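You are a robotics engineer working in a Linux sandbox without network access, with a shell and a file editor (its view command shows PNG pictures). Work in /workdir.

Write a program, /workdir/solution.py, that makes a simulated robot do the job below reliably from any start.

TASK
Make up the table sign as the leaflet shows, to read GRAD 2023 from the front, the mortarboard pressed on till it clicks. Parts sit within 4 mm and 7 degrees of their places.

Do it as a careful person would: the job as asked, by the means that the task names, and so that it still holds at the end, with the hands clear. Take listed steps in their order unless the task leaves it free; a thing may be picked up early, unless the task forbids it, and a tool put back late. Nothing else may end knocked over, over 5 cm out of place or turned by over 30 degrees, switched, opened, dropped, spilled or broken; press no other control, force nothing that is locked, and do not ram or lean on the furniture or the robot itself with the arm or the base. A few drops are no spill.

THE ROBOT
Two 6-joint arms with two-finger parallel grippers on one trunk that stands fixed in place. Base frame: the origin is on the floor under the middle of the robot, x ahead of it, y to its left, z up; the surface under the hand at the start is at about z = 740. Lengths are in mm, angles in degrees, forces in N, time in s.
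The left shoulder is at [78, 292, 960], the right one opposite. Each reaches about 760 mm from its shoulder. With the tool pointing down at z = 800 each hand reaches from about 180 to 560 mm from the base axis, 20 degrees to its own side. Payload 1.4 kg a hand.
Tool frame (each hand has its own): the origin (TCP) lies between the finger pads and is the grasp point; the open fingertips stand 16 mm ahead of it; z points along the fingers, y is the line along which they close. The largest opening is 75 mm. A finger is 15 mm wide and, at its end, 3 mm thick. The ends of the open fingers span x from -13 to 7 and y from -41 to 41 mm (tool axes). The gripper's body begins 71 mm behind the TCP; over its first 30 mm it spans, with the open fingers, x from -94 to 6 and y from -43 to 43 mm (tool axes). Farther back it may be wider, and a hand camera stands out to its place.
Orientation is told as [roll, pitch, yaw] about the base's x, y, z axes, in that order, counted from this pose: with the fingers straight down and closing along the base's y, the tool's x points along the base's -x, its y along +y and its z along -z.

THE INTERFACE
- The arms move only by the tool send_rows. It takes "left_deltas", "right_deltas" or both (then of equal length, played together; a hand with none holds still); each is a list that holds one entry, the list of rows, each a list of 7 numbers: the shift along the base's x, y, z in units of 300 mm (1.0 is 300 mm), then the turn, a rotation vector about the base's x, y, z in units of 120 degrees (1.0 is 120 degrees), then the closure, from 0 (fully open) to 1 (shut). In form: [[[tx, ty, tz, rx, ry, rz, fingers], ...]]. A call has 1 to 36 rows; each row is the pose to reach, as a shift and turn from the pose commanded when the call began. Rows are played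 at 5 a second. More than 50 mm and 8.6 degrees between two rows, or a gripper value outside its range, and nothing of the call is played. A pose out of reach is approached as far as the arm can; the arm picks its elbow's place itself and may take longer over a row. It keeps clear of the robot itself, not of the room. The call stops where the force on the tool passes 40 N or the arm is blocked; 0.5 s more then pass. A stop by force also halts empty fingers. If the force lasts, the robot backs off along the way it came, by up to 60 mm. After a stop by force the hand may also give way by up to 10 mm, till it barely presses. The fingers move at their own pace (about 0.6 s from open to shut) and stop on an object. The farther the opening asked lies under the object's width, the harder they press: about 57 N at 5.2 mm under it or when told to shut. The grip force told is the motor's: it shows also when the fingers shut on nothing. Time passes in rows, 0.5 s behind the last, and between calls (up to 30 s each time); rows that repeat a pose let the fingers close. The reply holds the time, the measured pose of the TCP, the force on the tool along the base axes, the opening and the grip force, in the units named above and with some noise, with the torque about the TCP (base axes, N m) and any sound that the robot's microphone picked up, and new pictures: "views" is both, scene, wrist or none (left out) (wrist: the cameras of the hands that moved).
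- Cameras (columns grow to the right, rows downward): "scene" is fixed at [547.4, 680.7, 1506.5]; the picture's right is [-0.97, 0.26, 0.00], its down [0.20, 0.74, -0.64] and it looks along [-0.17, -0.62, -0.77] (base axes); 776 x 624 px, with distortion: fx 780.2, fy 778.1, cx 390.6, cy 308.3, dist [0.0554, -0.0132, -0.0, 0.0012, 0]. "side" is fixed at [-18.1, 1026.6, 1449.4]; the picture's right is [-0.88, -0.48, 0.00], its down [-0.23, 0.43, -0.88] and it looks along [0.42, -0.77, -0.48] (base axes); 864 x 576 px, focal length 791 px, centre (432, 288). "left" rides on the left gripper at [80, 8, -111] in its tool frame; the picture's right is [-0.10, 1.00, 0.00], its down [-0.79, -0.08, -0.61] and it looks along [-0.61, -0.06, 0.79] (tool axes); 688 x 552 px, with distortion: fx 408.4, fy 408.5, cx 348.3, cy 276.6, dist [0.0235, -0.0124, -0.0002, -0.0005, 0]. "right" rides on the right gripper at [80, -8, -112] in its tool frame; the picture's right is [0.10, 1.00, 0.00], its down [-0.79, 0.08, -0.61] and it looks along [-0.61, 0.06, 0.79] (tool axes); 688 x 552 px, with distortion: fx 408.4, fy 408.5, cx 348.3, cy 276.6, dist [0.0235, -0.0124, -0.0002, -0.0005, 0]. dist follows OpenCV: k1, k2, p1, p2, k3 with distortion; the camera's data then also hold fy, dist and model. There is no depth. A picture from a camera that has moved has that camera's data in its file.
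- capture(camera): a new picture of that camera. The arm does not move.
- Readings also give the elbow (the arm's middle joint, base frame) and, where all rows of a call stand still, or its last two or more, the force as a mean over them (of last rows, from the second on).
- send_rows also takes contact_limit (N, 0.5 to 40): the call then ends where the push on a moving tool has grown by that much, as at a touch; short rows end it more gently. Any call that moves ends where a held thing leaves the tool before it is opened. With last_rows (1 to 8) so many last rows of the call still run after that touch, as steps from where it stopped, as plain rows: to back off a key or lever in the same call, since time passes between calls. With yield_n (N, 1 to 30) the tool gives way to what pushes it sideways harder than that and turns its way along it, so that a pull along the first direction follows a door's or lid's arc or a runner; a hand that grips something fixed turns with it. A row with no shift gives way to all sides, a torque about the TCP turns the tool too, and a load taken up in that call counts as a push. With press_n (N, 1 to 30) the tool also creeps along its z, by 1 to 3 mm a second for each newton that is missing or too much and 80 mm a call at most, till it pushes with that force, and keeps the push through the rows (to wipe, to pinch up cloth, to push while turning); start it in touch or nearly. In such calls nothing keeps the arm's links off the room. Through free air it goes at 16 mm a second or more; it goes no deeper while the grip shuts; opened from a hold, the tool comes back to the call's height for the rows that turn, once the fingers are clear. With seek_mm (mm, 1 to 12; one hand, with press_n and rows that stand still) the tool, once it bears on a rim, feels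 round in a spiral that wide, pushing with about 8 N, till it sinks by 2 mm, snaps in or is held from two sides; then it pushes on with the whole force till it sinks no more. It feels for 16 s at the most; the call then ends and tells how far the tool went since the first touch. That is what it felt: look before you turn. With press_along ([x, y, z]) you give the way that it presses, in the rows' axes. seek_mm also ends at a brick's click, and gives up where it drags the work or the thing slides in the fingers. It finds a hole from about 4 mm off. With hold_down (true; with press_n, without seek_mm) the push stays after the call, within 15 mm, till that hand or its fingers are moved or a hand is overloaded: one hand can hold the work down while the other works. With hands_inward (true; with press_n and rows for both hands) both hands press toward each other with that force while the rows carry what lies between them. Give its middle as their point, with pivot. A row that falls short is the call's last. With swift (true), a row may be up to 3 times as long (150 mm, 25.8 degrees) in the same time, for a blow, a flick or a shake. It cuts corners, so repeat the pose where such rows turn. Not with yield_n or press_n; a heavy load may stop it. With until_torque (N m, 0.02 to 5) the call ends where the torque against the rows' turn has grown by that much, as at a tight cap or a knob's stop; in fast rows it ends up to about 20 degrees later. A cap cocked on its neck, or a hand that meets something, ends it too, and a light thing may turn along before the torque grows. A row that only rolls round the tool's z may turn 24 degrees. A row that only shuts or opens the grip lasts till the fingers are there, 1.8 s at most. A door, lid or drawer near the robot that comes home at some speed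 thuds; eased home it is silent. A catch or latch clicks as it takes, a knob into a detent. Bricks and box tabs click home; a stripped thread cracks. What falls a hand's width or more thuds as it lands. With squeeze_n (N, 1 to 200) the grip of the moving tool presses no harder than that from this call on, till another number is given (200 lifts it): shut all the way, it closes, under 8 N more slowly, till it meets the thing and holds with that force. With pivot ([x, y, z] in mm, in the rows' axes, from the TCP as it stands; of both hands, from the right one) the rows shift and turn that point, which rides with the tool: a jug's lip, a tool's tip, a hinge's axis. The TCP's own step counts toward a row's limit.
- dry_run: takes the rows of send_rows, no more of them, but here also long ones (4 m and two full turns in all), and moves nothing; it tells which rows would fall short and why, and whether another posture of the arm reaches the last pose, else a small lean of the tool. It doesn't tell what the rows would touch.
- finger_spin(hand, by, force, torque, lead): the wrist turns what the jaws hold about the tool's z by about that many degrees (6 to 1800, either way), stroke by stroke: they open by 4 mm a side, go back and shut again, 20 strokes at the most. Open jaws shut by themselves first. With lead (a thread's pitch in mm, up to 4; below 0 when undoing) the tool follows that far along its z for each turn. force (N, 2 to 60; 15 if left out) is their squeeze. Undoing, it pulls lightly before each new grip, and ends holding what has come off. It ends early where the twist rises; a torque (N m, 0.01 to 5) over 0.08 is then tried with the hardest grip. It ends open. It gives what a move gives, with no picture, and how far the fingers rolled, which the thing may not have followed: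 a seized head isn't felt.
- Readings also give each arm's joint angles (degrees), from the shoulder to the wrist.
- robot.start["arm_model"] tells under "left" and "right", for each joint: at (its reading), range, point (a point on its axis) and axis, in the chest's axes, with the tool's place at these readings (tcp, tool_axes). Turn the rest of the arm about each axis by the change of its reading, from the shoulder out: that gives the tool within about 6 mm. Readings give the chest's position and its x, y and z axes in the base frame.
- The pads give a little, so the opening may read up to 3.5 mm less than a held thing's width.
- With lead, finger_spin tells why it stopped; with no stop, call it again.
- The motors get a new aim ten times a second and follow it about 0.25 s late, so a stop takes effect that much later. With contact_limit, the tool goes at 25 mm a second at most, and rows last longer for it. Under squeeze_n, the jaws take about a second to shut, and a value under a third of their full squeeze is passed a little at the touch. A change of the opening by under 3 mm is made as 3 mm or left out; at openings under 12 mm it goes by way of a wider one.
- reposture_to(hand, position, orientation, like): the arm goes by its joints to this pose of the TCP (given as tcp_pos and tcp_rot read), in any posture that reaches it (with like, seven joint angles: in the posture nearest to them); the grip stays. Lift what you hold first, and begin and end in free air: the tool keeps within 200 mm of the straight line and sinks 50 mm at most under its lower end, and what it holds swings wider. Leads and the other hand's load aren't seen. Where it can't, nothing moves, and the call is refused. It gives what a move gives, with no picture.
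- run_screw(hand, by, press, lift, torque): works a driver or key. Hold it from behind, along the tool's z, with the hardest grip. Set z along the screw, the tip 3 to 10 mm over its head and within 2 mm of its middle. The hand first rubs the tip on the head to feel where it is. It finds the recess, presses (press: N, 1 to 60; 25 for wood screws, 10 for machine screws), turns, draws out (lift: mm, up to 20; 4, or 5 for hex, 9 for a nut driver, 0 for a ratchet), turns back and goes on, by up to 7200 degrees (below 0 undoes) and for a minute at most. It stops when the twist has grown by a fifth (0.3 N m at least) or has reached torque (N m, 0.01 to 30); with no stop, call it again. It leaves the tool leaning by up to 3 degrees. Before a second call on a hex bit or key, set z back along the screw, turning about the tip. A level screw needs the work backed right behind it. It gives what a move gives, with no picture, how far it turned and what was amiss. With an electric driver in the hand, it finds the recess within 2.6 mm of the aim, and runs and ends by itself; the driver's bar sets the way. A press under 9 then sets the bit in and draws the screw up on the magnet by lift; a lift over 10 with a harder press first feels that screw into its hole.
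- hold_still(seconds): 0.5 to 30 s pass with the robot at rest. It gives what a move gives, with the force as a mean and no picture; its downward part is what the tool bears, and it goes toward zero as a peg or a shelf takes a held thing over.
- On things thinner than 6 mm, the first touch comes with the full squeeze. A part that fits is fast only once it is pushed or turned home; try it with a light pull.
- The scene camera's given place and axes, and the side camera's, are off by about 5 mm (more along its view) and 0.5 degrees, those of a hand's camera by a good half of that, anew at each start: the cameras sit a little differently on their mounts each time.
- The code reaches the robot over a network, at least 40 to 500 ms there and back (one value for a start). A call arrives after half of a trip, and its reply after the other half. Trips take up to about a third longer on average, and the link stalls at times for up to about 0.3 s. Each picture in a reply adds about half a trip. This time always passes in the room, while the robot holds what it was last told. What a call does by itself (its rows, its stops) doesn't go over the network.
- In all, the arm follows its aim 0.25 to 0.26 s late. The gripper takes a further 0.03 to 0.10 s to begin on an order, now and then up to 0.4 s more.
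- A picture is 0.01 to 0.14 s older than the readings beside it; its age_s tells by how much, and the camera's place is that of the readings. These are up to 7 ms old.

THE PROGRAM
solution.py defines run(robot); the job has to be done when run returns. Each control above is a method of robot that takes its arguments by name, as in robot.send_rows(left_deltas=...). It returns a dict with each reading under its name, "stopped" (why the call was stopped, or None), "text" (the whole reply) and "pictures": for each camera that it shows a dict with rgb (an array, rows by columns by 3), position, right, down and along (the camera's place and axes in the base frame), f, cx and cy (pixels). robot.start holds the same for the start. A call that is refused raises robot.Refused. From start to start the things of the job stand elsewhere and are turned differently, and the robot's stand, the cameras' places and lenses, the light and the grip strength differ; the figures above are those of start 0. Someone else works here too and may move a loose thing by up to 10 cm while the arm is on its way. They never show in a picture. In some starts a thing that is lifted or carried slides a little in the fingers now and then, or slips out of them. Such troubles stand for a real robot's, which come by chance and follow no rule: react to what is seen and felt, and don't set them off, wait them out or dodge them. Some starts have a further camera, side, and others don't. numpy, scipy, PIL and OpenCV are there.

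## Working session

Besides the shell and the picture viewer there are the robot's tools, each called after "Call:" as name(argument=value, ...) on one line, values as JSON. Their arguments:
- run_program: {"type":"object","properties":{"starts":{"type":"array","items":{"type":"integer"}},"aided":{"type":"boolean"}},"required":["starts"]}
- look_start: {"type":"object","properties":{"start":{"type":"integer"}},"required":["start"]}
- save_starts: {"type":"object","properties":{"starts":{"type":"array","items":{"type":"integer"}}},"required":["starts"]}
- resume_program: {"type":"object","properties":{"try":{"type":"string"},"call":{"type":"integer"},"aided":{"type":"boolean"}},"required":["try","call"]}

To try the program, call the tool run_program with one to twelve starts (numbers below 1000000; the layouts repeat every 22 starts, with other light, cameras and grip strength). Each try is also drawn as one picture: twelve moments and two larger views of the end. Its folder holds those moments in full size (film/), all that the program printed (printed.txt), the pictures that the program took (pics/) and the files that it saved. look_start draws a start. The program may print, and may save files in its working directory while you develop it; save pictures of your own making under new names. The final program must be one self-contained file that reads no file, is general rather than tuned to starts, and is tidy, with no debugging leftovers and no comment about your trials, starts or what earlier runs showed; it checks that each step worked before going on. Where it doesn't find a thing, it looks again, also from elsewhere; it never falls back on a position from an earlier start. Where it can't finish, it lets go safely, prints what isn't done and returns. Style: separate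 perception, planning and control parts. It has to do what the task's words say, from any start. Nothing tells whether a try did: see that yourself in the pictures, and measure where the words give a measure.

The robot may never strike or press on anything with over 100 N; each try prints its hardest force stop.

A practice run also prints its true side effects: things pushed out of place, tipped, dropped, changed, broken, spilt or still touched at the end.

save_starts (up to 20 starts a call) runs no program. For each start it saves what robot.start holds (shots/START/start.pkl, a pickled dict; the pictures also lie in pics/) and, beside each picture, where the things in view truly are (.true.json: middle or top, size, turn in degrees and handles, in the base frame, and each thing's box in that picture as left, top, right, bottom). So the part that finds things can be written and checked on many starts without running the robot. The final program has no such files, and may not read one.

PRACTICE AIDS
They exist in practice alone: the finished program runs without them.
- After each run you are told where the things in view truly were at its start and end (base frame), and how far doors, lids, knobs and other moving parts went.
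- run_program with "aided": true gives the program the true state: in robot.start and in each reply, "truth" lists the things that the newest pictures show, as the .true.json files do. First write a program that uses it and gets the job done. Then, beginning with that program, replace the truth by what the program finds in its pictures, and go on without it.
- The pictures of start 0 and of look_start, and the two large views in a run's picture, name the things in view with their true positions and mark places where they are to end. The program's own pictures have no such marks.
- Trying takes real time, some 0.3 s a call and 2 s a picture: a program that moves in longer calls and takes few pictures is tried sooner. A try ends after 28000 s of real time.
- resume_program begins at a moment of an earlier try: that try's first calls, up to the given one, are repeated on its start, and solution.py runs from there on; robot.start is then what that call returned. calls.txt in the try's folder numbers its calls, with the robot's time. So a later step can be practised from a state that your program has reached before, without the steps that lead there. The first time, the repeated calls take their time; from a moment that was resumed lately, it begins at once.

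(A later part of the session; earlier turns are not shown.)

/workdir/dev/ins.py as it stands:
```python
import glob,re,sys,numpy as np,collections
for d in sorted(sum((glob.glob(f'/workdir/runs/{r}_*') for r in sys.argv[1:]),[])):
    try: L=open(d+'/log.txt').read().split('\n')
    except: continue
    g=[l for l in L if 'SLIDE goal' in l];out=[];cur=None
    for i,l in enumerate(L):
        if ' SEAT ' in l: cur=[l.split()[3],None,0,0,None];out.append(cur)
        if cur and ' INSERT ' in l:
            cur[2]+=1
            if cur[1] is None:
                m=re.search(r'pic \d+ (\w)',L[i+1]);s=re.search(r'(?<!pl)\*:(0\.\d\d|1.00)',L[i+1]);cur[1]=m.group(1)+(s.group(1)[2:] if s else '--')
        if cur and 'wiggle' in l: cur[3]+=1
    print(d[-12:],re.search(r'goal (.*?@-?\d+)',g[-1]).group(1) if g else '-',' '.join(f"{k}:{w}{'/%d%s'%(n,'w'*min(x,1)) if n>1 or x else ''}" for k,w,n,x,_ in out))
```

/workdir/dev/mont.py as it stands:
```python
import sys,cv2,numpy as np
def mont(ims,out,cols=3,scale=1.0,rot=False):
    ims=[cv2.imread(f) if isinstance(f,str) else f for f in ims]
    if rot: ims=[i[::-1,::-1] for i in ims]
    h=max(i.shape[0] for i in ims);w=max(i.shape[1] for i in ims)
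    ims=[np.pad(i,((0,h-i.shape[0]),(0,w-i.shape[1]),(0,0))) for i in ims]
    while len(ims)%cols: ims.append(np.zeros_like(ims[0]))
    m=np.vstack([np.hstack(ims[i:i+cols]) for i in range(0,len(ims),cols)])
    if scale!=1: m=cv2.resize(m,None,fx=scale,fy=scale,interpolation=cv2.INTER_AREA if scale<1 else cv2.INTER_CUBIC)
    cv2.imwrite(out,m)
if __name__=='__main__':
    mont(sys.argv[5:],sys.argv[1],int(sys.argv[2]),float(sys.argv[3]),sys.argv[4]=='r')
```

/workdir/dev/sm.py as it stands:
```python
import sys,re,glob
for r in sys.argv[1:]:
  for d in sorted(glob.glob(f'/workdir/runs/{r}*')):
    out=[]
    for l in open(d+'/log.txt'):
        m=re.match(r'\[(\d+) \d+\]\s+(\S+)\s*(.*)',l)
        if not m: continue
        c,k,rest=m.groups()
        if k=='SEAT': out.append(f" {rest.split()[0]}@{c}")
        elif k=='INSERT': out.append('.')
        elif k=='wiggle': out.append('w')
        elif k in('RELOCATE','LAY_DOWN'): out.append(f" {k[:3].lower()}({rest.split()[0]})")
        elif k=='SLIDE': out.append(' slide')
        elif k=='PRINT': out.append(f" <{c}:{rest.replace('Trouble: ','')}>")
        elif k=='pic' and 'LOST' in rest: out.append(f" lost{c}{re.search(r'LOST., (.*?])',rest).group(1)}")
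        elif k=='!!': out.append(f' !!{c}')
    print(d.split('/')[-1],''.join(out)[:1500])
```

Call:
run_program(starts=[217,218,215,219,222,223,224,225,226,227,228,229])

```text
start 217: the program ran to its end; ended at 1155 s after 644 calls; force stops 0; side effects: none; picture: runs/030_start217/film.png
truly, at the start (base frame, mm): sign plinth middle [590.0, -41.0, 779.0], turned 116.0 degrees; g-shaped letter middle [584.0, -422.0, 748.0], turned -83.0 degrees; r-shaped letter middle [582.0, 175.0, 748.0], turned -89.0 degrees; a-shaped letter middle [656.0, -250.0, 748.0], turned -86.0 degrees; d-shaped letter middle [566.0, 258.0, 748.0], turned -97.0 degrees; two-shaped numeral middle [475.0, -287.0, 748.0], turned -108.0 degrees; zero-shaped numeral middle [379.0, 220.0, 748.0], turned -59.0 degrees; two-shaped numeral middle [358.0, 58.0, 748.0], turned -58.0 degrees; three-shaped numeral middle [380.0, -243.0, 748.0], turned -49.0 degrees; mortarboard middle [383.0, -108.0, 751.0], turned 73.0 degrees
truly, at the end (base frame, mm): sign plinth middle [333.0, -21.0, 779.0], turned 95.0 degrees; g-shaped letter middle [313.0, -123.0, 846.0], turned 96.0 degrees; r-shaped letter middle [306.0, -57.0, 846.0], turned 95.0 degrees; a-shaped letter middle [300.0, 9.0, 846.0], turned 95.0 degrees; d-shaped letter middle [294.0, 74.0, 846.0], turned 95.0 degrees; two-shaped numeral middle [364.0, -27.0, 781.0], turned 95.0 degrees; zero-shaped numeral middle [369.0, -77.0, 781.0], turned 96.0 degrees; two-shaped numeral middle [373.0, -127.0, 781.0], turned 95.0 degrees; three-shaped numeral middle [359.0, 22.0, 781.0], turned 95.0 degrees; mortarboard middle [361.0, 86.0, 791.0], turned 96.0 degrees
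Trouble: the 2 isn't where it was
Trouble: the G slipped from the right hand
Trouble: the G had to be drawn into the open
Trouble: the G had to be drawn into the open
Trouble: the G had to be drawn into the open
Trouble: the G had to be drawn into the open
Trouble: the G had to be drawn into the open
Trouble: the R slipped from the left hand
Trouble: no free route for the left arm
The sign is made up.
calls 644 pics 259 clock 1154 cpu 182

start 218: the program ran to its end; ended at 912 s after 455 calls; force stops 0; side effects: none; picture: runs/030_start218/film.png
truly, at the start (base frame, mm): sign plinth middle [461.0, -9.0, 779.0], turned 150.0 degrees; g-shaped letter middle [641.0, -398.0, 748.0], turned -80.0 degrees; r-shaped letter middle [558.0, 173.0, 748.0], turned -99.0 degrees; a-shaped letter middle [546.0, -225.0, 748.0], turned -86.0 degrees; d-shaped letter middle [679.0, 256.0, 748.0], turned -102.0 degrees; two-shaped numeral middle [423.0, -290.0, 748.0], turned -103.0 degrees; zero-shaped numeral middle [421.0, 252.0, 748.0], turned -92.0 degrees; two-shaped numeral middle [421.0, 183.0, 748.0], turned -113.0 degrees; three-shaped numeral middle [513.0, -372.0, 748.0], turned -46.0 degrees; mortarboard middle [417.0, -194.0, 751.0], turned 19.0 degrees
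truly, at the end (base frame, mm): sign plinth middle [336.0, 41.0, 779.0], turned 110.0 degrees; g-shaped letter middle [341.0, -62.0, 846.0], turned 110.0 degrees; r-shaped letter middle [319.0, 0.0, 846.0], turned 109.0 degrees; a-shaped letter middle [297.0, 62.0, 846.0], turned 110.0 degrees; d-shaped letter middle [274.0, 124.0, 846.0], turned 109.0 degrees; two-shaped numeral middle [367.0, 43.0, 781.0], turned 110.0 degrees; zero-shaped numeral middle [384.0, -4.0, 781.0], turned 110.0 degrees; two-shaped numeral middle [401.0, -51.0, 781.0], turned 109.0 degrees; three-shaped numeral middle [350.0, 90.0, 781.0], turned 110.0 degrees; mortarboard middle [337.0, 152.0, 791.0], turned 110.0 degrees
Trouble: the A slipped from the right hand
The sign is made up.
calls 455 pics 194 clock 910 cpu 93

start 215: the program ran to its end; ended at 914 s after 502 calls; force stops 0; side effects: none; picture: runs/030_start215/film.png
truly, at the start (base frame, mm): sign plinth middle [515.0, 66.0, 779.0], turned -179.0 degrees; g-shaped letter middle [609.0, -264.0, 748.0], turned -90.0 degrees; r-shaped letter middle [571.0, 205.0, 748.0], turned -54.0 degrees; a-shaped letter middle [609.0, -156.0, 748.0], turned -91.0 degrees; d-shaped letter middle [703.0, 304.0, 748.0], turned -100.0 degrees; two-shaped numeral middle [364.0, -148.0, 748.0], turned -68.0 degrees; zero-shaped numeral middle [531.0, 364.0, 748.0], turned -62.0 degrees; two-shaped numeral middle [462.0, 265.0, 748.0], turned -123.0 degrees; three-shaped numeral middle [471.0, -315.0, 748.0], turned -88.0 degrees; mortarboard middle [323.0, -60.0, 751.0], turned -149.0 degrees
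truly, at the end (base frame, mm): sign plinth middle [323.0, -41.0, 779.0], turned 120.0 degrees; g-shaped letter middle [346.0, -141.0, 846.0], turned 120.0 degrees; r-shaped letter middle [313.0, -85.0, 846.0], turned 120.0 degrees; a-shaped letter middle [280.0, -27.0, 846.0], turned 120.0 degrees; d-shaped letter middle [247.0, 30.0, 846.0], turned 120.0 degrees; two-shaped numeral middle [353.0, -33.0, 781.0], turned 120.0 degrees; zero-shaped numeral middle [378.0, -77.0, 781.0], turned 120.0 degrees; two-shaped numeral middle [403.0, -120.0, 781.0], turned 120.0 degrees; three-shaped numeral middle [328.0, 10.0, 781.0], turned 119.0 degrees; mortarboard middle [304.0, 68.0, 791.0], turned 120.0 degrees
The sign is made up.
calls 502 pics 191 clock 913 cpu 96

start 219: the program ran to its end; ended at 933 s after 523 calls; force stops 0; side effects: none; picture: runs/030_start219/film.png
truly, at the start (base frame, mm): sign plinth middle [582.0, -107.0, 779.0], turned -65.0 degrees; g-shaped letter middle [552.0, -450.0, 748.0], turned -87.0 degrees; r-shaped letter middle [549.0, 103.0, 748.0], turned -77.0 degrees; a-shaped letter middle [646.0, -320.0, 748.0], turned -77.0 degrees; d-shaped letter middle [563.0, 199.0, 748.0], turned -93.0 degrees; two-shaped numeral middle [535.0, -328.0, 748.0], turned -128.0 degrees; zero-shaped numeral middle [350.0, 181.0, 748.0], turned -64.0 degrees; two-shaped numeral middle [437.0, 100.0, 748.0], turned -92.0 degrees; three-shaped numeral middle [324.0, -279.0, 748.0], turned -71.0 degrees; mortarboard middle [358.0, -72.0, 751.0], turned -108.0 degrees
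truly, at the end (base frame, mm): sign plinth middle [348.0, 45.0, 779.0], turned -61.0 degrees; g-shaped letter middle [327.0, 146.0, 846.0], turned -61.0 degrees; r-shaped letter middle [358.0, 88.0, 846.0], turned -61.0 degrees; a-shaped letter middle [390.0, 31.0, 846.0], turned -61.0 degrees; d-shaped letter middle [422.0, -27.0, 846.0], turned -61.0 degrees; two-shaped numeral middle [269.0, 126.0, 781.0], turned -61.0 degrees; zero-shaped numeral middle [293.0, 83.0, 781.0], turned -61.0 degrees; two-shaped numeral middle [318.0, 39.0, 781.0], turned -61.0 degrees; three-shaped numeral middle [342.0, -5.0, 781.0], turned -61.0 degrees; mortarboard middle [365.0, -64.0, 791.0], turned -61.0 degrees
Trouble: the left arm didn't get there: left hand out of reach, approached as far as the arm can
The sign is made up.
calls 523 pics 205 clock 932 cpu 112

start 222: the program ran to its end; ended at 948 s after 468 calls; force stops 0; side effects: none; picture: runs/030_start222/film.png
truly, at the start (base frame, mm): sign plinth middle [516.0, 48.0, 779.0], turned -89.0 degrees; g-shaped letter middle [605.0, -293.0, 748.0], turned -122.0 degrees; r-shaped letter middle [562.0, 271.0, 748.0], turned -97.0 degrees; a-shaped letter middle [610.0, -167.0, 748.0], turned -49.0 degrees; d-shaped letter middle [577.0, 398.0, 748.0], turned -114.0 degrees; two-shaped numeral middle [399.0, -189.0, 748.0], turned -112.0 degrees; zero-shaped numeral middle [435.0, 334.0, 748.0], turned -103.0 degrees; two-shaped numeral middle [388.0, 223.0, 748.0], turned -123.0 degrees; three-shaped numeral middle [487.0, -186.0, 748.0], turned -75.0 degrees; mortarboard middle [390.0, -44.0, 751.0], turned 177.0 degrees
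truly, at the end (base frame, mm): sign plinth middle [353.0, 42.0, 779.0], turned -68.0 degrees; g-shaped letter middle [344.0, 145.0, 846.0], turned -68.0 degrees; r-shaped letter middle [369.0, 84.0, 846.0], turned -67.0 degrees; a-shaped letter middle [394.0, 23.0, 846.0], turned -68.0 degrees; d-shaped letter middle [418.0, -38.0, 846.0], turned -68.0 degrees; two-shaped numeral middle [284.0, 132.0, 781.0], turned -68.0 degrees; zero-shaped numeral middle [304.0, 86.0, 781.0], turned -68.0 degrees; two-shaped numeral middle [322.0, 39.0, 781.0], turned -68.0 degrees; three-shaped numeral middle [341.0, -7.0, 781.0], turned -68.0 degrees; mortarboard middle [357.0, -68.0, 791.0], turned -68.0 degrees
The sign is made up.
calls 468 pics 193 clock 946 cpu 101

start 223: the program ran to its end; ended at 1875 s after 826 calls; force stops 0; side effects: none; picture: runs/030_start223/film.png
truly, at the start (base frame, mm): sign plinth middle [525.0, -116.0, 779.0], turned -172.0 degrees; g-shaped letter middle [551.0, -508.0, 748.0], turned -66.0 degrees; r-shaped letter middle [659.0, 42.0, 748.0], turned -65.0 degrees; a-shaped letter middle [487.0, -261.0, 748.0], turned -109.0 degrees; d-shaped letter middle [628.0, 180.0, 748.0], turned -76.0 degrees; two-shaped numeral middle [405.0, -352.0, 748.0], turned -134.0 degrees; zero-shaped numeral middle [555.0, 93.0, 748.0], turned -82.0 degrees; two-shaped numeral middle [406.0, 70.0, 748.0], turned -70.0 degrees; three-shaped numeral middle [546.0, -409.0, 748.0], turned -87.0 degrees; mortarboard middle [289.0, -209.0, 751.0], turned -69.0 degrees
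truly, at the end (base frame, mm): sign plinth middle [355.0, -33.0, 779.0], turned 128.0 degrees; g-shaped letter middle [392.0, -130.0, 846.0], turned 128.0 degrees; r-shaped letter middle [351.0, -78.0, 846.0], turned 128.0 degrees; a-shaped letter middle [311.0, -26.0, 846.0], turned 128.0 degrees; d-shaped letter middle [271.0, 26.0, 846.0], turned 128.0 degrees; two-shaped numeral middle [384.0, -22.0, 781.0], turned 128.0 degrees; zero-shaped numeral middle [415.0, -61.0, 781.0], turned 128.0 degrees; two-shaped numeral middle [445.0, -101.0, 781.0], turned 128.0 degrees; three-shaped numeral middle [353.0, 17.0, 781.0], turned 128.0 degrees; mortarboard middle [321.0, 72.0, 791.0], turned 128.0 degrees
Trouble: the G slipped from the right hand
Trouble: the G isn't where it was
Trouble: the G isn't where it was
Trouble: the R isn't where it was
Trouble: the R isn't where it was
Trouble: the R isn't where it was
Trouble: the R isn't where it was
Trouble: the A isn't where it was
Trouble: the 3 slipped from the right hand
Trouble: the 3 isn't where it was
Trouble: the 3 isn't where it was
Trouble: the 3 isn't where it was
Trouble: the 3 isn't where it was
Trouble: the right hand is held up
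Trouble: the 3 isn't where it should be
Trouble: can't find the 3
The sign is made up.
calls 826 pics 363 clock 1873 cpu 286

start 224: the program ran to its end; ended at 942 s after 468 calls; force stops 0; side effects: none; picture: runs/030_start224/film.png
truly, at the start (base frame, mm): sign plinth middle [372.0, -19.0, 779.0], turned -152.0 degrees; g-shaped letter middle [577.0, -365.0, 748.0], turned -94.0 degrees; r-shaped letter middle [626.0, 141.0, 748.0], turned -81.0 degrees; a-shaped letter middle [568.0, -265.0, 748.0], turned -89.0 degrees; d-shaped letter middle [621.0, 262.0, 748.0], turned -105.0 degrees; two-shaped numeral middle [546.0, -187.0, 748.0], turned -83.0 degrees; zero-shaped numeral middle [512.0, 269.0, 748.0], turned -111.0 degrees; two-shaped numeral middle [413.0, 164.0, 748.0], turned -89.0 degrees; three-shaped numeral middle [452.0, -252.0, 748.0], turned -102.0 degrees; mortarboard middle [329.0, -245.0, 751.0], turned -15.0 degrees
truly, at the end (base frame, mm): sign plinth middle [377.0, -1.0, 779.0], turned -172.0 degrees; g-shaped letter middle [479.0, -17.0, 846.0], turned -172.0 degrees; r-shaped letter middle [413.0, -26.0, 846.0], turned -172.0 degrees; a-shaped letter middle [348.0, -35.0, 846.0], turned -172.0 degrees; d-shaped letter middle [283.0, -44.0, 846.0], turned -172.0 degrees; two-shaped numeral middle [480.0, 44.0, 781.0], turned -172.0 degrees; zero-shaped numeral middle [431.0, 37.0, 781.0], turned -172.0 degrees; two-shaped numeral middle [381.0, 30.0, 781.0], turned -172.0 degrees; three-shaped numeral middle [332.0, 23.0, 781.0], turned -173.0 degrees; mortarboard middle [268.0, 23.0, 791.0], turned -172.0 degrees
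The sign is made up.
calls 468 pics 189 clock 940 cpu 87

start 225: the program ran to its end; ended at 782 s after 445 calls; force stops 0; side effects: none; picture: runs/030_start225/film.png
truly, at the start (base frame, mm): sign plinth middle [474.0, 8.0, 779.0], turned 170.0 degrees; g-shaped letter middle [711.0, -365.0, 748.0], turned -97.0 degrees; r-shaped letter middle [548.0, 169.0, 748.0], turned -98.0 degrees; a-shaped letter middle [558.0, -301.0, 748.0], turned -73.0 degrees; d-shaped letter middle [627.0, 288.0, 748.0], turned -116.0 degrees; two-shaped numeral middle [390.0, -209.0, 748.0], turned -91.0 degrees; zero-shaped numeral middle [329.0, 215.0, 748.0], turned -97.0 degrees; two-shaped numeral middle [409.0, 155.0, 748.0], turned -82.0 degrees; three-shaped numeral middle [513.0, -404.0, 748.0], turned -45.0 degrees; mortarboard middle [337.0, -140.0, 751.0], turned -95.0 degrees
truly, at the end (base frame, mm): sign plinth middle [407.0, 19.0, 779.0], turned 170.0 degrees; g-shaped letter middle [499.0, -28.0, 846.0], turned 170.0 degrees; r-shaped letter middle [434.0, -17.0, 846.0], turned 170.0 degrees; a-shaped letter middle [369.0, -5.0, 846.0], turned 170.0 degrees; d-shaped letter middle [304.0, 6.0, 846.0], turned 170.0 degrees; two-shaped numeral middle [421.0, 47.0, 781.0], turned 169.0 degrees; zero-shaped numeral middle [470.0, 38.0, 781.0], turned 170.0 degrees; two-shaped numeral middle [519.0, 29.0, 781.0], turned 170.0 degrees; three-shaped numeral middle [372.0, 55.0, 781.0], turned 170.0 degrees; mortarboard middle [311.0, 74.0, 791.0], turned 170.0 degrees
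Trouble: the plinth isn't where it was
The sign is made up.
calls 445 pics 181 clock 781 cpu 91

start 226: the program ran to its end; ended at 809 s after 448 calls; force stops 0; side effects: none; picture: runs/030_start226/film.png
truly, at the start (base frame, mm): sign plinth middle [400.0, -64.0, 779.0], turned 9.0 degrees; g-shaped letter middle [615.0, -472.0, 748.0], turned -126.0 degrees; r-shaped letter middle [619.0, 21.0, 748.0], turned -110.0 degrees; a-shaped letter middle [521.0, -270.0, 748.0], turned -102.0 degrees; d-shaped letter middle [553.0, 190.0, 748.0], turned -63.0 degrees; two-shaped numeral middle [354.0, -309.0, 748.0], turned -70.0 degrees; zero-shaped numeral middle [336.0, 90.0, 748.0], turned -86.0 degrees; two-shaped numeral middle [507.0, 100.0, 748.0], turned -74.0 degrees; three-shaped numeral middle [428.0, -440.0, 748.0], turned -60.0 degrees; mortarboard middle [419.0, -206.0, 751.0], turned -25.0 degrees
truly, at the end (base frame, mm): sign plinth middle [400.0, -64.0, 779.0], turned 9.0 degrees; g-shaped letter middle [298.0, -49.0, 846.0], turned 8.0 degrees; r-shaped letter middle [363.0, -39.0, 846.0], turned 9.0 degrees; a-shaped letter middle [429.0, -29.0, 846.0], turned 8.0 degrees; d-shaped letter middle [494.0, -19.0, 846.0], turned 8.0 degrees; two-shaped numeral middle [396.0, -95.0, 781.0], turned 8.0 degrees; zero-shaped numeral middle [347.0, -102.0, 781.0], turned 8.0 degrees; two-shaped numeral middle [297.0, -110.0, 781.0], turned 9.0 degrees; three-shaped numeral middle [446.0, -87.0, 781.0], turned 9.0 degrees; mortarboard middle [509.0, -86.0, 791.0], turned 8.0 degrees
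The sign is made up.
calls 448 pics 185 clock 808 cpu 86

start 227: the program ran to its end; ended at 946 s after 474 calls; force stops 0; side effects: none; picture: runs/030_start227/film.png
truly, at the start (base frame, mm): sign plinth middle [440.0, -111.0, 779.0], turned 171.0 degrees; g-shaped letter middle [591.0, -515.0, 748.0], turned -119.0 degrees; r-shaped letter middle [567.0, 63.0, 748.0], turned -62.0 degrees; a-shaped letter middle [570.0, -262.0, 748.0], turned -100.0 degrees; d-shaped letter middle [611.0, 169.0, 748.0], turned -68.0 degrees; two-shaped numeral middle [563.0, -434.0, 748.0], turned -86.0 degrees; zero-shaped numeral middle [482.0, 153.0, 748.0], turned -79.0 degrees; two-shaped numeral middle [405.0, 66.0, 748.0], turned -123.0 degrees; three-shaped numeral middle [478.0, -475.0, 748.0], turned -85.0 degrees; mortarboard middle [356.0, -292.0, 751.0], turned -114.0 degrees
truly, at the end (base frame, mm): sign plinth middle [440.0, -111.0, 779.0], turned 171.0 degrees; g-shaped letter middle [533.0, -157.0, 846.0], turned 171.0 degrees; r-shaped letter middle [468.0, -146.0, 846.0], turned 171.0 degrees; a-shaped letter middle [402.0, -136.0, 846.0], turned 170.0 degrees; d-shaped letter middle [337.0, -125.0, 846.0], turned 171.0 degrees; two-shaped numeral middle [454.0, -83.0, 781.0], turned 171.0 degrees; zero-shaped numeral middle [503.0, -91.0, 781.0], turned 171.0 degrees; two-shaped numeral middle [552.0, -99.0, 781.0], turned 171.0 degrees; three-shaped numeral middle [404.0, -75.0, 781.0], turned 171.0 degrees; mortarboard middle [343.0, -57.0, 791.0], turned 171.0 degrees
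Trouble: the D isn't where it was
The sign is made up.
calls 474 pics 195 clock 944 cpu 79

start 228: the program ran to its end; ended at 1003 s after 509 calls; force stops 0; side effects: none; picture: runs/030_start228/film.png
truly, at the start (base frame, mm): sign plinth middle [647.0, -50.0, 779.0], turned -82.0 degrees; g-shaped letter middle [668.0, -362.0, 748.0], turned -102.0 degrees; r-shaped letter middle [484.0, 33.0, 748.0], turned -118.0 degrees; a-shaped letter middle [610.0, -259.0, 748.0], turned -86.0 degrees; d-shaped letter middle [592.0, 295.0, 748.0], turned -86.0 degrees; two-shaped numeral middle [318.0, -182.0, 748.0], turned -68.0 degrees; zero-shaped numeral middle [553.0, 227.0, 748.0], turned -101.0 degrees; two-shaped numeral middle [407.0, 139.0, 748.0], turned -122.0 degrees; three-shaped numeral middle [491.0, -315.0, 748.0], turned -77.0 degrees; mortarboard middle [461.0, -162.0, 751.0], turned -120.0 degrees
truly, at the end (base frame, mm): sign plinth middle [345.0, 33.0, 779.0], turned -65.0 degrees; g-shaped letter middle [330.0, 135.0, 846.0], turned -64.0 degrees; r-shaped letter middle [358.0, 75.0, 846.0], turned -65.0 degrees; a-shaped letter middle [386.0, 15.0, 846.0], turned -65.0 degrees; d-shaped letter middle [414.0, -44.0, 846.0], turned -65.0 degrees; two-shaped numeral middle [272.0, 118.0, 781.0], turned -65.0 degrees; zero-shaped numeral middle [293.0, 73.0, 781.0], turned -65.0 degrees; two-shaped numeral middle [314.0, 28.0, 781.0], turned -65.0 degrees; three-shaped numeral middle [335.0, -17.0, 781.0], turned -65.0 degrees; mortarboard middle [355.0, -78.0, 791.0], turned -65.0 degrees
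The sign is made up.
calls 509 pics 196 clock 1002 cpu 102

start 229: the program crashed; ended at 1663 s after 724 calls; force stops 0; side effects: none; picture: runs/030_start229/film.png
truly, at the start (base frame, mm): sign plinth middle [572.0, -80.0, 779.0], turned -93.0 degrees; g-shaped letter middle [589.0, -406.0, 748.0], turned -128.0 degrees; r-shaped letter middle [629.0, 156.0, 748.0], turned -97.0 degrees; a-shaped letter middle [565.0, -311.0, 748.0], turned -92.0 degrees; d-shaped letter middle [584.0, 256.0, 748.0], turned -100.0 degrees; two-shaped numeral middle [329.0, -236.0, 748.0], turned -76.0 degrees; zero-shaped numeral middle [467.0, 241.0, 748.0], turned -75.0 degrees; two-shaped numeral middle [479.0, 167.0, 748.0], turned -92.0 degrees; three-shaped numeral middle [402.0, -310.0, 748.0], turned -83.0 degrees; mortarboard middle [424.0, -169.0, 751.0], turned -11.0 degrees
truly, at the end (base frame, mm): sign plinth middle [359.0, -24.0, 779.0], turned -74.0 degrees; g-shaped letter middle [360.0, 79.0, 846.0], turned -74.0 degrees; r-shaped letter middle [379.0, 16.0, 846.0], turned -74.0 degrees; a-shaped letter middle [397.0, -47.0, 846.0], turned -73.0 degrees; d-shaped letter middle [416.0, -110.0, 846.0], turned -74.0 degrees; two-shaped numeral middle [300.0, 72.0, 781.0], turned -74.0 degrees; zero-shaped numeral middle [467.0, 241.0, 748.0], turned -75.0 degrees; two-shaped numeral middle [479.0, 167.0, 748.0], turned -92.0 degrees; three-shaped numeral middle [402.0, -310.0, 748.0], turned -83.0 degrees; mortarboard middle [257.0, -88.0, 751.0], turned 0.0 degrees
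*a,file=_log,flush=True)
                ~~~~~^^^^^^^^^^^^^^^^^^^^^^^^^^^^^^^^^^^^^^^^^^^^^^^^^^^^^^^^^^^^^^
  File "solution.py", line 2934, in print
    if sys.exc_info()[0] not in (None,Trouble): _p(_tb.format_exc())
                                                ~~^^^^^^^^^^^^^^^^^^
  File "solution.py", line 2861, in _p
    def _p(*a): print(f"[{_S['calls']} {_S['clock']:.0f}]",*a,file=_log,flush=True)
                ~~~~~^^^^^^^^^^^^^^^^^^^^^^^^^^^^^^^^^^^^^^^^^^^^^^^^^^^^^^^^^^^^^^
  File "solution.py", line 2934, in print
    if sys.exc_info()[0] not in (None,Trouble): _p(_tb.format_exc())
                                                   ~~~~~~~~~~~~~~^^
    return "".join(format_exception(sys.exception(), limit=limit, chain=chain))
                   ~~~~~~~~~~~~~~~~^^^^^^^^^^^^^^^^^^^^^^^^^^^^^^^^^^^^^^^^^^^
    return list(te.format(chain=chain, colorize=colorize))
    yield from _ctx.emit(exc.stack.format(colorize=colorize))
                         ~~~~~~~~~~~~~~~~^^^^^^^^^^^^^^^^^^^
    formatted_frame = self.format_frame_summary(frame_summary, colorize=colorize)
    if frame_summary._dedented_lines and frame_summary._dedented_lines.strip():
       ^^^^^^^^^^^^^^^^^^^^^^^^^^^^^
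    self._lines_dedented = textwrap.dedent(self._lines)
                           ~~~~~~~~~~~~~~~^^^^^^^^^^^^^
    text = re.sub(r'(?m)^' + margin, '', text)
    return _compile(pattern, flags).sub(repl, string, count)
           ~~~~~~~~^^^^^^^^^^^^^^^^
RecursionError: maximum recursion depth exceeded
```

```bash
cd /workdir; python3 dev/sm.py 030; python3 dev/ins.py 030; grep -n "SEAT 2" runs/030_start229/log.txt; grep -n "PRINT\|Error\|dev cap" runs/030_start229/log.txt | head -20 | cut -c1-200; grep -c . runs/030_start229/log.txt
```

```text
030_start215  slide rel(2) lay(2) rel(cap) lay(cap) G@96. R@143. A@191. D@241. 2@287. 0@335. 2@385. 3@434.w. cap@480. <502:The sign is made up.>
030_start217  slide rel(2) lost10['2'] <10:the 2 isn't where it was> slide rel(2) lay(2) rel(cap) lay(cap) !!86 <86:the G slipped from the right hand> rel(G) <105:the G had to be drawn into the open> rel(G) <131:the G had to be drawn into the open> rel(G) <149:the G had to be drawn into the open> rel(G) <165:the G had to be drawn into the open> rel(G) <185:the G had to be drawn into the open> G@217. !!250 <250:the R slipped from the left hand> R@281. lost297['2'] A@327. lost335['3'] D@375. 2@418.w. 0@475. <511:no free route for the left arm> 2@525.w 3@572.w. cap@621. <644:The sign is made up.>
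030_start218  slide G@53. R@97. !!130 <130:the A slipped from the right hand> A@159. D@206. 2@249. 0@294. 2@338. 3@386. rel(cap) lay(cap) cap@432. <455:The sign is made up.>
030_start219  slide rel(R) lay(R) rel(0) lay(0) rel(2) lay(2) rel(cap) lay(cap) !!82 <82:the left arm didn't get there: left hand out of reach, approached as far as the arm can> G@121. R@167. A@218. D@263. 2@307.w.w. 0@377. 2@422. 3@466. cap@497.w <523:The sign is made up.>
030_start222  slide rel(2) lay(2) rel(cap) lay(cap) G@89. R@132. A@177. D@222. 2@268. 0@314. 2@361. 3@403.w. cap@445. <468:The sign is made up.>
030_start223  slide rel(2) lay(2) !!70 <70:the G slipped from the right hand> <81:the G isn't where it was> <91:the G isn't where it was> G@139. <165:the R isn't where it was> <172:the R isn't where it was> <182:the R isn't where it was> <204:the R isn't where it was> R@234. <259:the A isn't where it was> A@286.w D@331. 2@374. 0@423. 2@468.w. !!524 <524:the 3 slipped from the right hand> <535:the 3 isn't where it was> <545:the 3 isn't where it was> <564:the 3 isn't where it was> <574:the 3 isn't where it was> lay(3) <598:the right hand is held up> <626:the 3 isn't where it should be> lay(3) <684:can't find the 3> 3@747. rel(cap) lay(cap) cap@799. <826:The sign is made up.>
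030_start224  slide G@50. R@102. A@151. D@195. 2@240. 0@291.w. 2@348. 3@396.w. cap@446. <468:The sign is made up.>
030_start225  slide rel(cap) lay(cap) lost25['plinth'] <25:the plinth isn't where it was> G@56. R@104. A@150. D@197.w 2@245. 0@291. 2@338.w 3@389. cap@420. <445:The sign is made up.>
030_start226  G@33. rel(R) lay(R) R@97. A@141. D@191. 2@235. 0@278. 2@323.w.w.w 3@391. cap@424. <448:The sign is made up.>
030_start227  rel(G) lay(G) G@53. R@100.w. A@155.w lost182['D'] <182:the D isn't where it was> D@212. 2@255.w 0@302. 2@352. 3@401. rel(cap) lay(cap) cap@449. <474:The sign is made up.>
030_start228  slide rel(R) lay(R) rel(2) lay(2) rel(cap) lay(cap) G@99. R@145. lost198['2'] A@199. D@251. 2@294.w. 0@356.w 2@407. 3@450.w cap@484. <509:The sign is made up.>
030_start229  slide rel(cap) lay(cap) G@170. R@264. A@354. D@449. 2@540. <609:can't find the 0> <660:can't find the 0> <711:can't find the 0>
636:[540 1227] SEAT 2 4
720:[609 1397] PRINT Trouble: can't find the 0
785:[660 1515] PRINT Trouble: can't find the 0
850:[711 1635] PRINT Trouble: can't find the 0
906:    if _S['calls']>globals().get('CALL_CAP',1000) or _time.process_time()>globals().get('CPU_CAP',420): raise KeyboardInterrupt('dev cap')
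908:KeyboardInterrupt: dev cap
947:    if _S['calls']>globals().get('CALL_CAP',1000) or _time.process_time()>globals().get('CPU_CAP',420): raise KeyboardInterrupt('dev cap')
949:KeyboardInterrupt: dev cap
988:    if _S['calls']>globals().get('CALL_CAP',1000) or _time.process_time()>globals().get('CPU_CAP',420): raise KeyboardInterrupt('dev cap')
990:KeyboardInterrupt: dev cap
1029:    if _S['calls']>globals().get('CALL_CAP',1000) or _time.process_time()>globals().get('CPU_CAP',420): raise KeyboardInterrupt('dev cap')
1031:KeyboardInterrupt: dev cap
1070:    if _S['calls']>globals().get('CALL_CAP',1000) or _time.process_time()>globals().get('CPU_CAP',420): raise KeyboardInterrupt('dev cap')
1072:KeyboardInterrupt: dev cap
1111:    if _S['calls']>globals().get('CALL_CAP',1000) or _time.process_time()>globals().get('CPU_CAP',420): raise KeyboardInterrupt('dev cap')
1113:KeyboardInterrupt: dev cap
1152:    if _S['calls']>globals().get('CALL_CAP',1000) or _time.process_time()>globals().get('CPU_CAP',420): raise KeyboardInterrupt('dev cap')
1154:KeyboardInterrupt: dev cap
1193:    if _S['calls']>globals().get('CALL_CAP',1000) or _time.process_time()>globals().get('CPU_CAP',420): raise KeyboardInterrupt('dev cap')
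1195:KeyboardInterrupt: dev cap
1234:    if _S['calls']>globals().get('CALL_CAP',1000) or _time.process_time()>globals().get('CPU_CAP',420): raise KeyboardInterrupt('dev cap')
20628Traceback (most recent call last):
  File "/workdir/dev/ins.py", line 11, in <module>
    m=re.search(r'pic \d+ (\w)',L[i+1]);s=re.search(r'(?<!pl)\*:(0\.\d\d|1.00)',L[i+1]);cur[1]=m.group(1)+(s.group(1)[2:] if s else '--')
                                                                                               ^^^^^^^
AttributeError: 'NoneType' object has no attribute 'group'
```

```bash
cd /workdir && sed -i "s/    if sys.exc_info()\[0\] not in (None,Trouble): _p(_tb.format_exc())/    if 'file' not in k and sys.exc_info()[0] not in (None,Trouble): _p(_tb.format_exc())/" dev/hooks.py && head -75 runs/030_start229/log.txt | cut -c1-190
```

```text
[0 0] leaflet (array([753.8,  65.2]), np.float64(-4.4))
[0 0]    pic 1 scene    ('NEW', ['plinth', 'G', 'R', 'A', 'D', '2', '2', 'cap'])  5.2s
[0 0]    pic 2 left 2:0.73 pl:0.74   ('NEW', ['3'])  0.9s
[0 0]    pic 3 right G:0.81 ca:0.95 pl:0.70 2:0.86 2:0.73 3:0.57 D:0.87     0.8s
[0 0] SURVEY
[2 12]    travel l [-20.  -5. 100.  78.  90. -20.] err [0.0, 0.05, -0.16, -0.1, -0.09, -0.05] [ 274.5  388.5 1024.7]
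[4 16]    travel r [-20.  -5. 100.  78.  90. -20.] err [-0.21, 0.23, -0.29, -0.09, 0.03, -0.16] [ 275.2 -397.5 1019.5]
[5 16]    pic 4 scene ca:0.81 pl:0.80 2:0.72 G:0.71 A:0.72 R:0.77     2.0s
[6 16]    pic 5 left 2:0.75 D:0.79 pl:0.70     0.5s
[7 16]    pic 6 right G:0.79 A:0.74 ca:0.74 2:0.77 pl:0.80     0.8s
[7 16] GLANCE left 
[8 24]    travel l [ 30.  32.  83.  31.  94. -63.] err [0.06, -0.01, 0.07, -0.06, 0.18, 0.1] [531.6  85.8 918.3]
[9 24]    pic 7 left G:0.68 pl:0.62 A:0.69     1.9s
[10 24]    pic 8 scene 2:0.76 R:0.79 D:0.84 G:0.71 3:0.58 pl:0.74     1.5s
[11 32]    travel l [-20.  -5. 100.  78.  90. -20.] err [0.02, -0.37, -0.06, 0.09, -0.05, -0.22] [ 269.9  385.8 1022.9]
[11 32] GLANCE right 
[12 36]    travel r [ 40.  24.  87.  52.  93. -63.] err [0.18, -0.52, 0.32, -0.1, 0.01, 0.26] [414.5 -74.1 935.1]
[13 36]    pic 9 right 2:0.72 R:0.83 pl:0.82     0.4s
[14 36]    pic 10 scene pl:0.80 ca:0.76 2:0.72 R:0.78     1.7s
[15 43]    travel r [-20.  -5. 100.  78.  90. -20.] err [-0.04, -0.18, -0.41, 0.09, 0.12, -0.08] [ 270.2 -393.4 1020.5]
[15 43] GLANCE left 
[16 46]    travel l [  9.  13. 100.  54.  94. -48.] err [-0.03, -0.14, 0.44, 0.05, 0.07, 0.09] [401.8 288.5 933.9]
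[17 46]    pic 11 left 3:0.56 2:0.81 D:0.69 R:0.73 pl:0.75     0.4s
[18 46]    pic 12 scene R:0.74 D:0.84 2:0.79 A:0.74 G:0.71 pl:0.77     1.7s
[19 52]    travel l [-20.  -5. 100.  78.  90. -20.] err [-0.02, -0.27, -0.61, -0.0, -0.03, -0.14] [ 272.   387.  1024.7]
[19 52] GLANCE right 
[20 55]    travel r [-4. 23. 89. 55. 84. 29.] err [-0.04, 0.04, -0.38, 0.44, -0.16, -0.01] [ 439.4 -294.   925.3]
[21 55]    pic 13 right A:0.85 G:0.86 pl:0.81     1.0s
[22 55]    pic 14 scene pl:0.78 ca:0.79 A:0.76 2:0.74 G:0.70 R:0.78     2.1s
[23 61]    travel r [-20.  -5. 100.  78.  90. -20.] err [0.03, -0.27, 0.07, 0.09, -0.04, 0.07] [ 268.5 -391.2 1019.1]
[23 61] GLANCE left 
[24 65]    travel l [ 44.  22.  92.  53.  93. -52.] err [0.03, 0.26, -0.29, 0.19, -0.16, 0.34] [368.6  66.5 915.2]
[25 65]    pic 15 left ca:0.75 2:0.68 pl:0.76     0.4s
[26 65]    pic 16 scene pl:0.81 R:0.77 2:0.77 D:0.85 3:0.59 2:0.72     1.8s
[27 72]    travel l [-20.  -5. 100.  78.  90. -20.] err [-0.07, 0.01, -0.19, 0.06, -0.06, -0.13] [ 269.8  386.7 1021.5]
[27 72] GLANCE right 
[28 76]    travel r [54. 20. 93. 59. 95. -8.] err [-0.14, -0.35, 0.34, 0.07, -0.11, -0.01] [277.9 -43.9 927.9]
[29 76]    pic 17 right 2:0.71 3:0.59 pl:0.75 D:0.79     0.2s
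[30 76]    pic 18 scene pl:0.81 ca:0.73 A:0.74 G:0.72 R:0.75     1.8s
[31 83]    travel r [-20.  -5. 100.  78.  90. -20.] err [0.03, -0.39, 0.29, -0.02, 0.24, -0.23] [ 267.1 -391.8 1018.4]
[31 83] GLANCE left 
[32 87]    travel l [ 19.  37.  77.  43. 100. -93.] err [0.04, -0.29, 0.03, -0.24, -0.05, 0.12] [568.5 201.1 910. ]
[33 87]    pic 19 left D:0.89 R:0.83 3:0.69 2:0.84 pl:0.67     1.3s
[34 87]    pic 20 scene R:0.77 2:0.78 D:0.85 3:0.59 A:0.74 G:0.72 pl:0.76     1.0s
[35 95]    travel l [-20.  -5. 100.  78.  90. -20.] err [0.22, -0.42, 0.08, -0.12, 0.02, -0.12] [ 269.3  385.5 1021.7]
[35 95] GLANCE right 
[36 99]    travel r [ 19.  30.  82.  34.  89. -80.] err [0.01, -0.33, 0.07, -0.14, -0.39, 0.16] [ 570.1 -177.4  942.8]
[37 99]    pic 21 right pl:0.69 D:0.84 2:0.65     1.4s
[38 99]    pic 22 scene pl:0.75 ca:0.81 A:0.72 2:0.70 R:0.77     2.4s
[39 108]    travel r [-20.  -5. 100.  78.  90. -20.] err [0.04, -0.45, 0.06, 0.17, 0.19, -0.31] [ 266.9 -391.5 1019.5]
[39 108] GLANCE left 
[40 110]    travel l [ -5.  -1. 121.  59.  99.  15.] err [-0.23, -0.47, 0.25, -0.01, -0.37, -0.48] [269.  330.4 919.7]
[41 110]    pic 23 left 2:0.77     0.1s
[42 110]    pic 24 scene pl:0.79 R:0.76 ca:0.74 D:0.84 A:0.75 2:0.71 G:0.71     2.7s
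[43 115]    travel l [-20.  -5. 100.  78.  90. -20.] err [0.01, -0.21, -0.13, 0.25, 0.18, 0.05] [ 268.4  386.6 1022.3]
[43 115] GLANCE right 
[44 118]    travel r [  6.  -3. 116.  55.  84.  36.] err [-0.19, -0.52, 0.41, -0.12, 0.15, -0.03] [ 315.3 -238.4  944.6]
[45 118]    pic 25 right 2:0.78 ca:0.81 A:0.74 G:0.76 pl:0.77     0.5s
[46 118]    pic 26 scene pl:0.81 ca:0.77 A:0.74 2:0.74 G:0.72 R:0.76     2.0s
[47 124]    travel r [-20.  -5. 100.  78.  90. -20.] err [-0.06, -0.2, 0.47, -0.17, -0.05, 0.18] [ 267.4 -391.1 1016.9]
[47 124] GLANCE left 
[48 127]    travel l [  4.  40.  77.  39. 118. -64.] err [-0.02, 0.04, -0.01, 0.15, 0.11, 0.15] [559.8 384.7 902.6]
[49 127]    pic 27 left      0.5s
[50 127]    pic 28 scene 2:0.77 ca:0.72 A:0.70 3:0.58 2:0.67 G:0.71 pl:0.78 D:0.85     1.4s
[51 133]    travel l [-20.  -5. 100.  78.  90. -20.] err [0.27, -0.47, 0.03, 0.1, 0.02, 0.32] [ 268.7  384.9 1022.4]
[51 133] GLANCE right 
[52 136]    travel r [ 10.  37.  81.  44. 117. -61.] err [0.04, -0.18, -0.16, 0.09, -0.31, 0.25] [ 531.9 -332.7  904.8]
[53 136]    pic 29 right A:0.80 G:0.89 pl:0.83     0.6s
[54 136]    pic 30 scene pl:0.76 ca:0.75 A:0.70 2:0.76 R:0.78 G:0.73     2.0s
[55 143]    travel r [-20.  -5. 100.  78.  90. -20.] err [0.2, -0.18, 0.03, 0.03, -0.04, 0.04] [ 268.3 -390.2 1018.4]
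[55 143] MOVE_PLINTH 
[55 143] SLIDE goal [350. -20.]@-73 clear [8] right x[0, 30, 82]z[-0.0, 0.71, -0.71]c-1o37 m24
[55 143] RELOCATE cap 8 goal [350. -20.]@-73 clear [8] right x[0, 30, 82]z[-0.0, 0.71, -0.71]c-1o37 m24
[55 143] COME_DOWN cap right x[0, 0, 16]z[-0.0, -0.0, -1.0]c+0o75 m181
[56 153]    travel r [ 27.  35.  95.  46.  91. -52.] err [0.09, -0.46, -0.01, 0.02, -0.05, 0.34] [ 416.6 -170.3  823.3]
```

```bash
cd /workdir && d=runs/030_start229; python3 dev/mont.py /tmp/m.png 2 0.9 n $d/o002_left.jpg $d/o019_left.jpg $d/o021_right.jpg $d/o025_right.jpg
```

```text
(no output)
```

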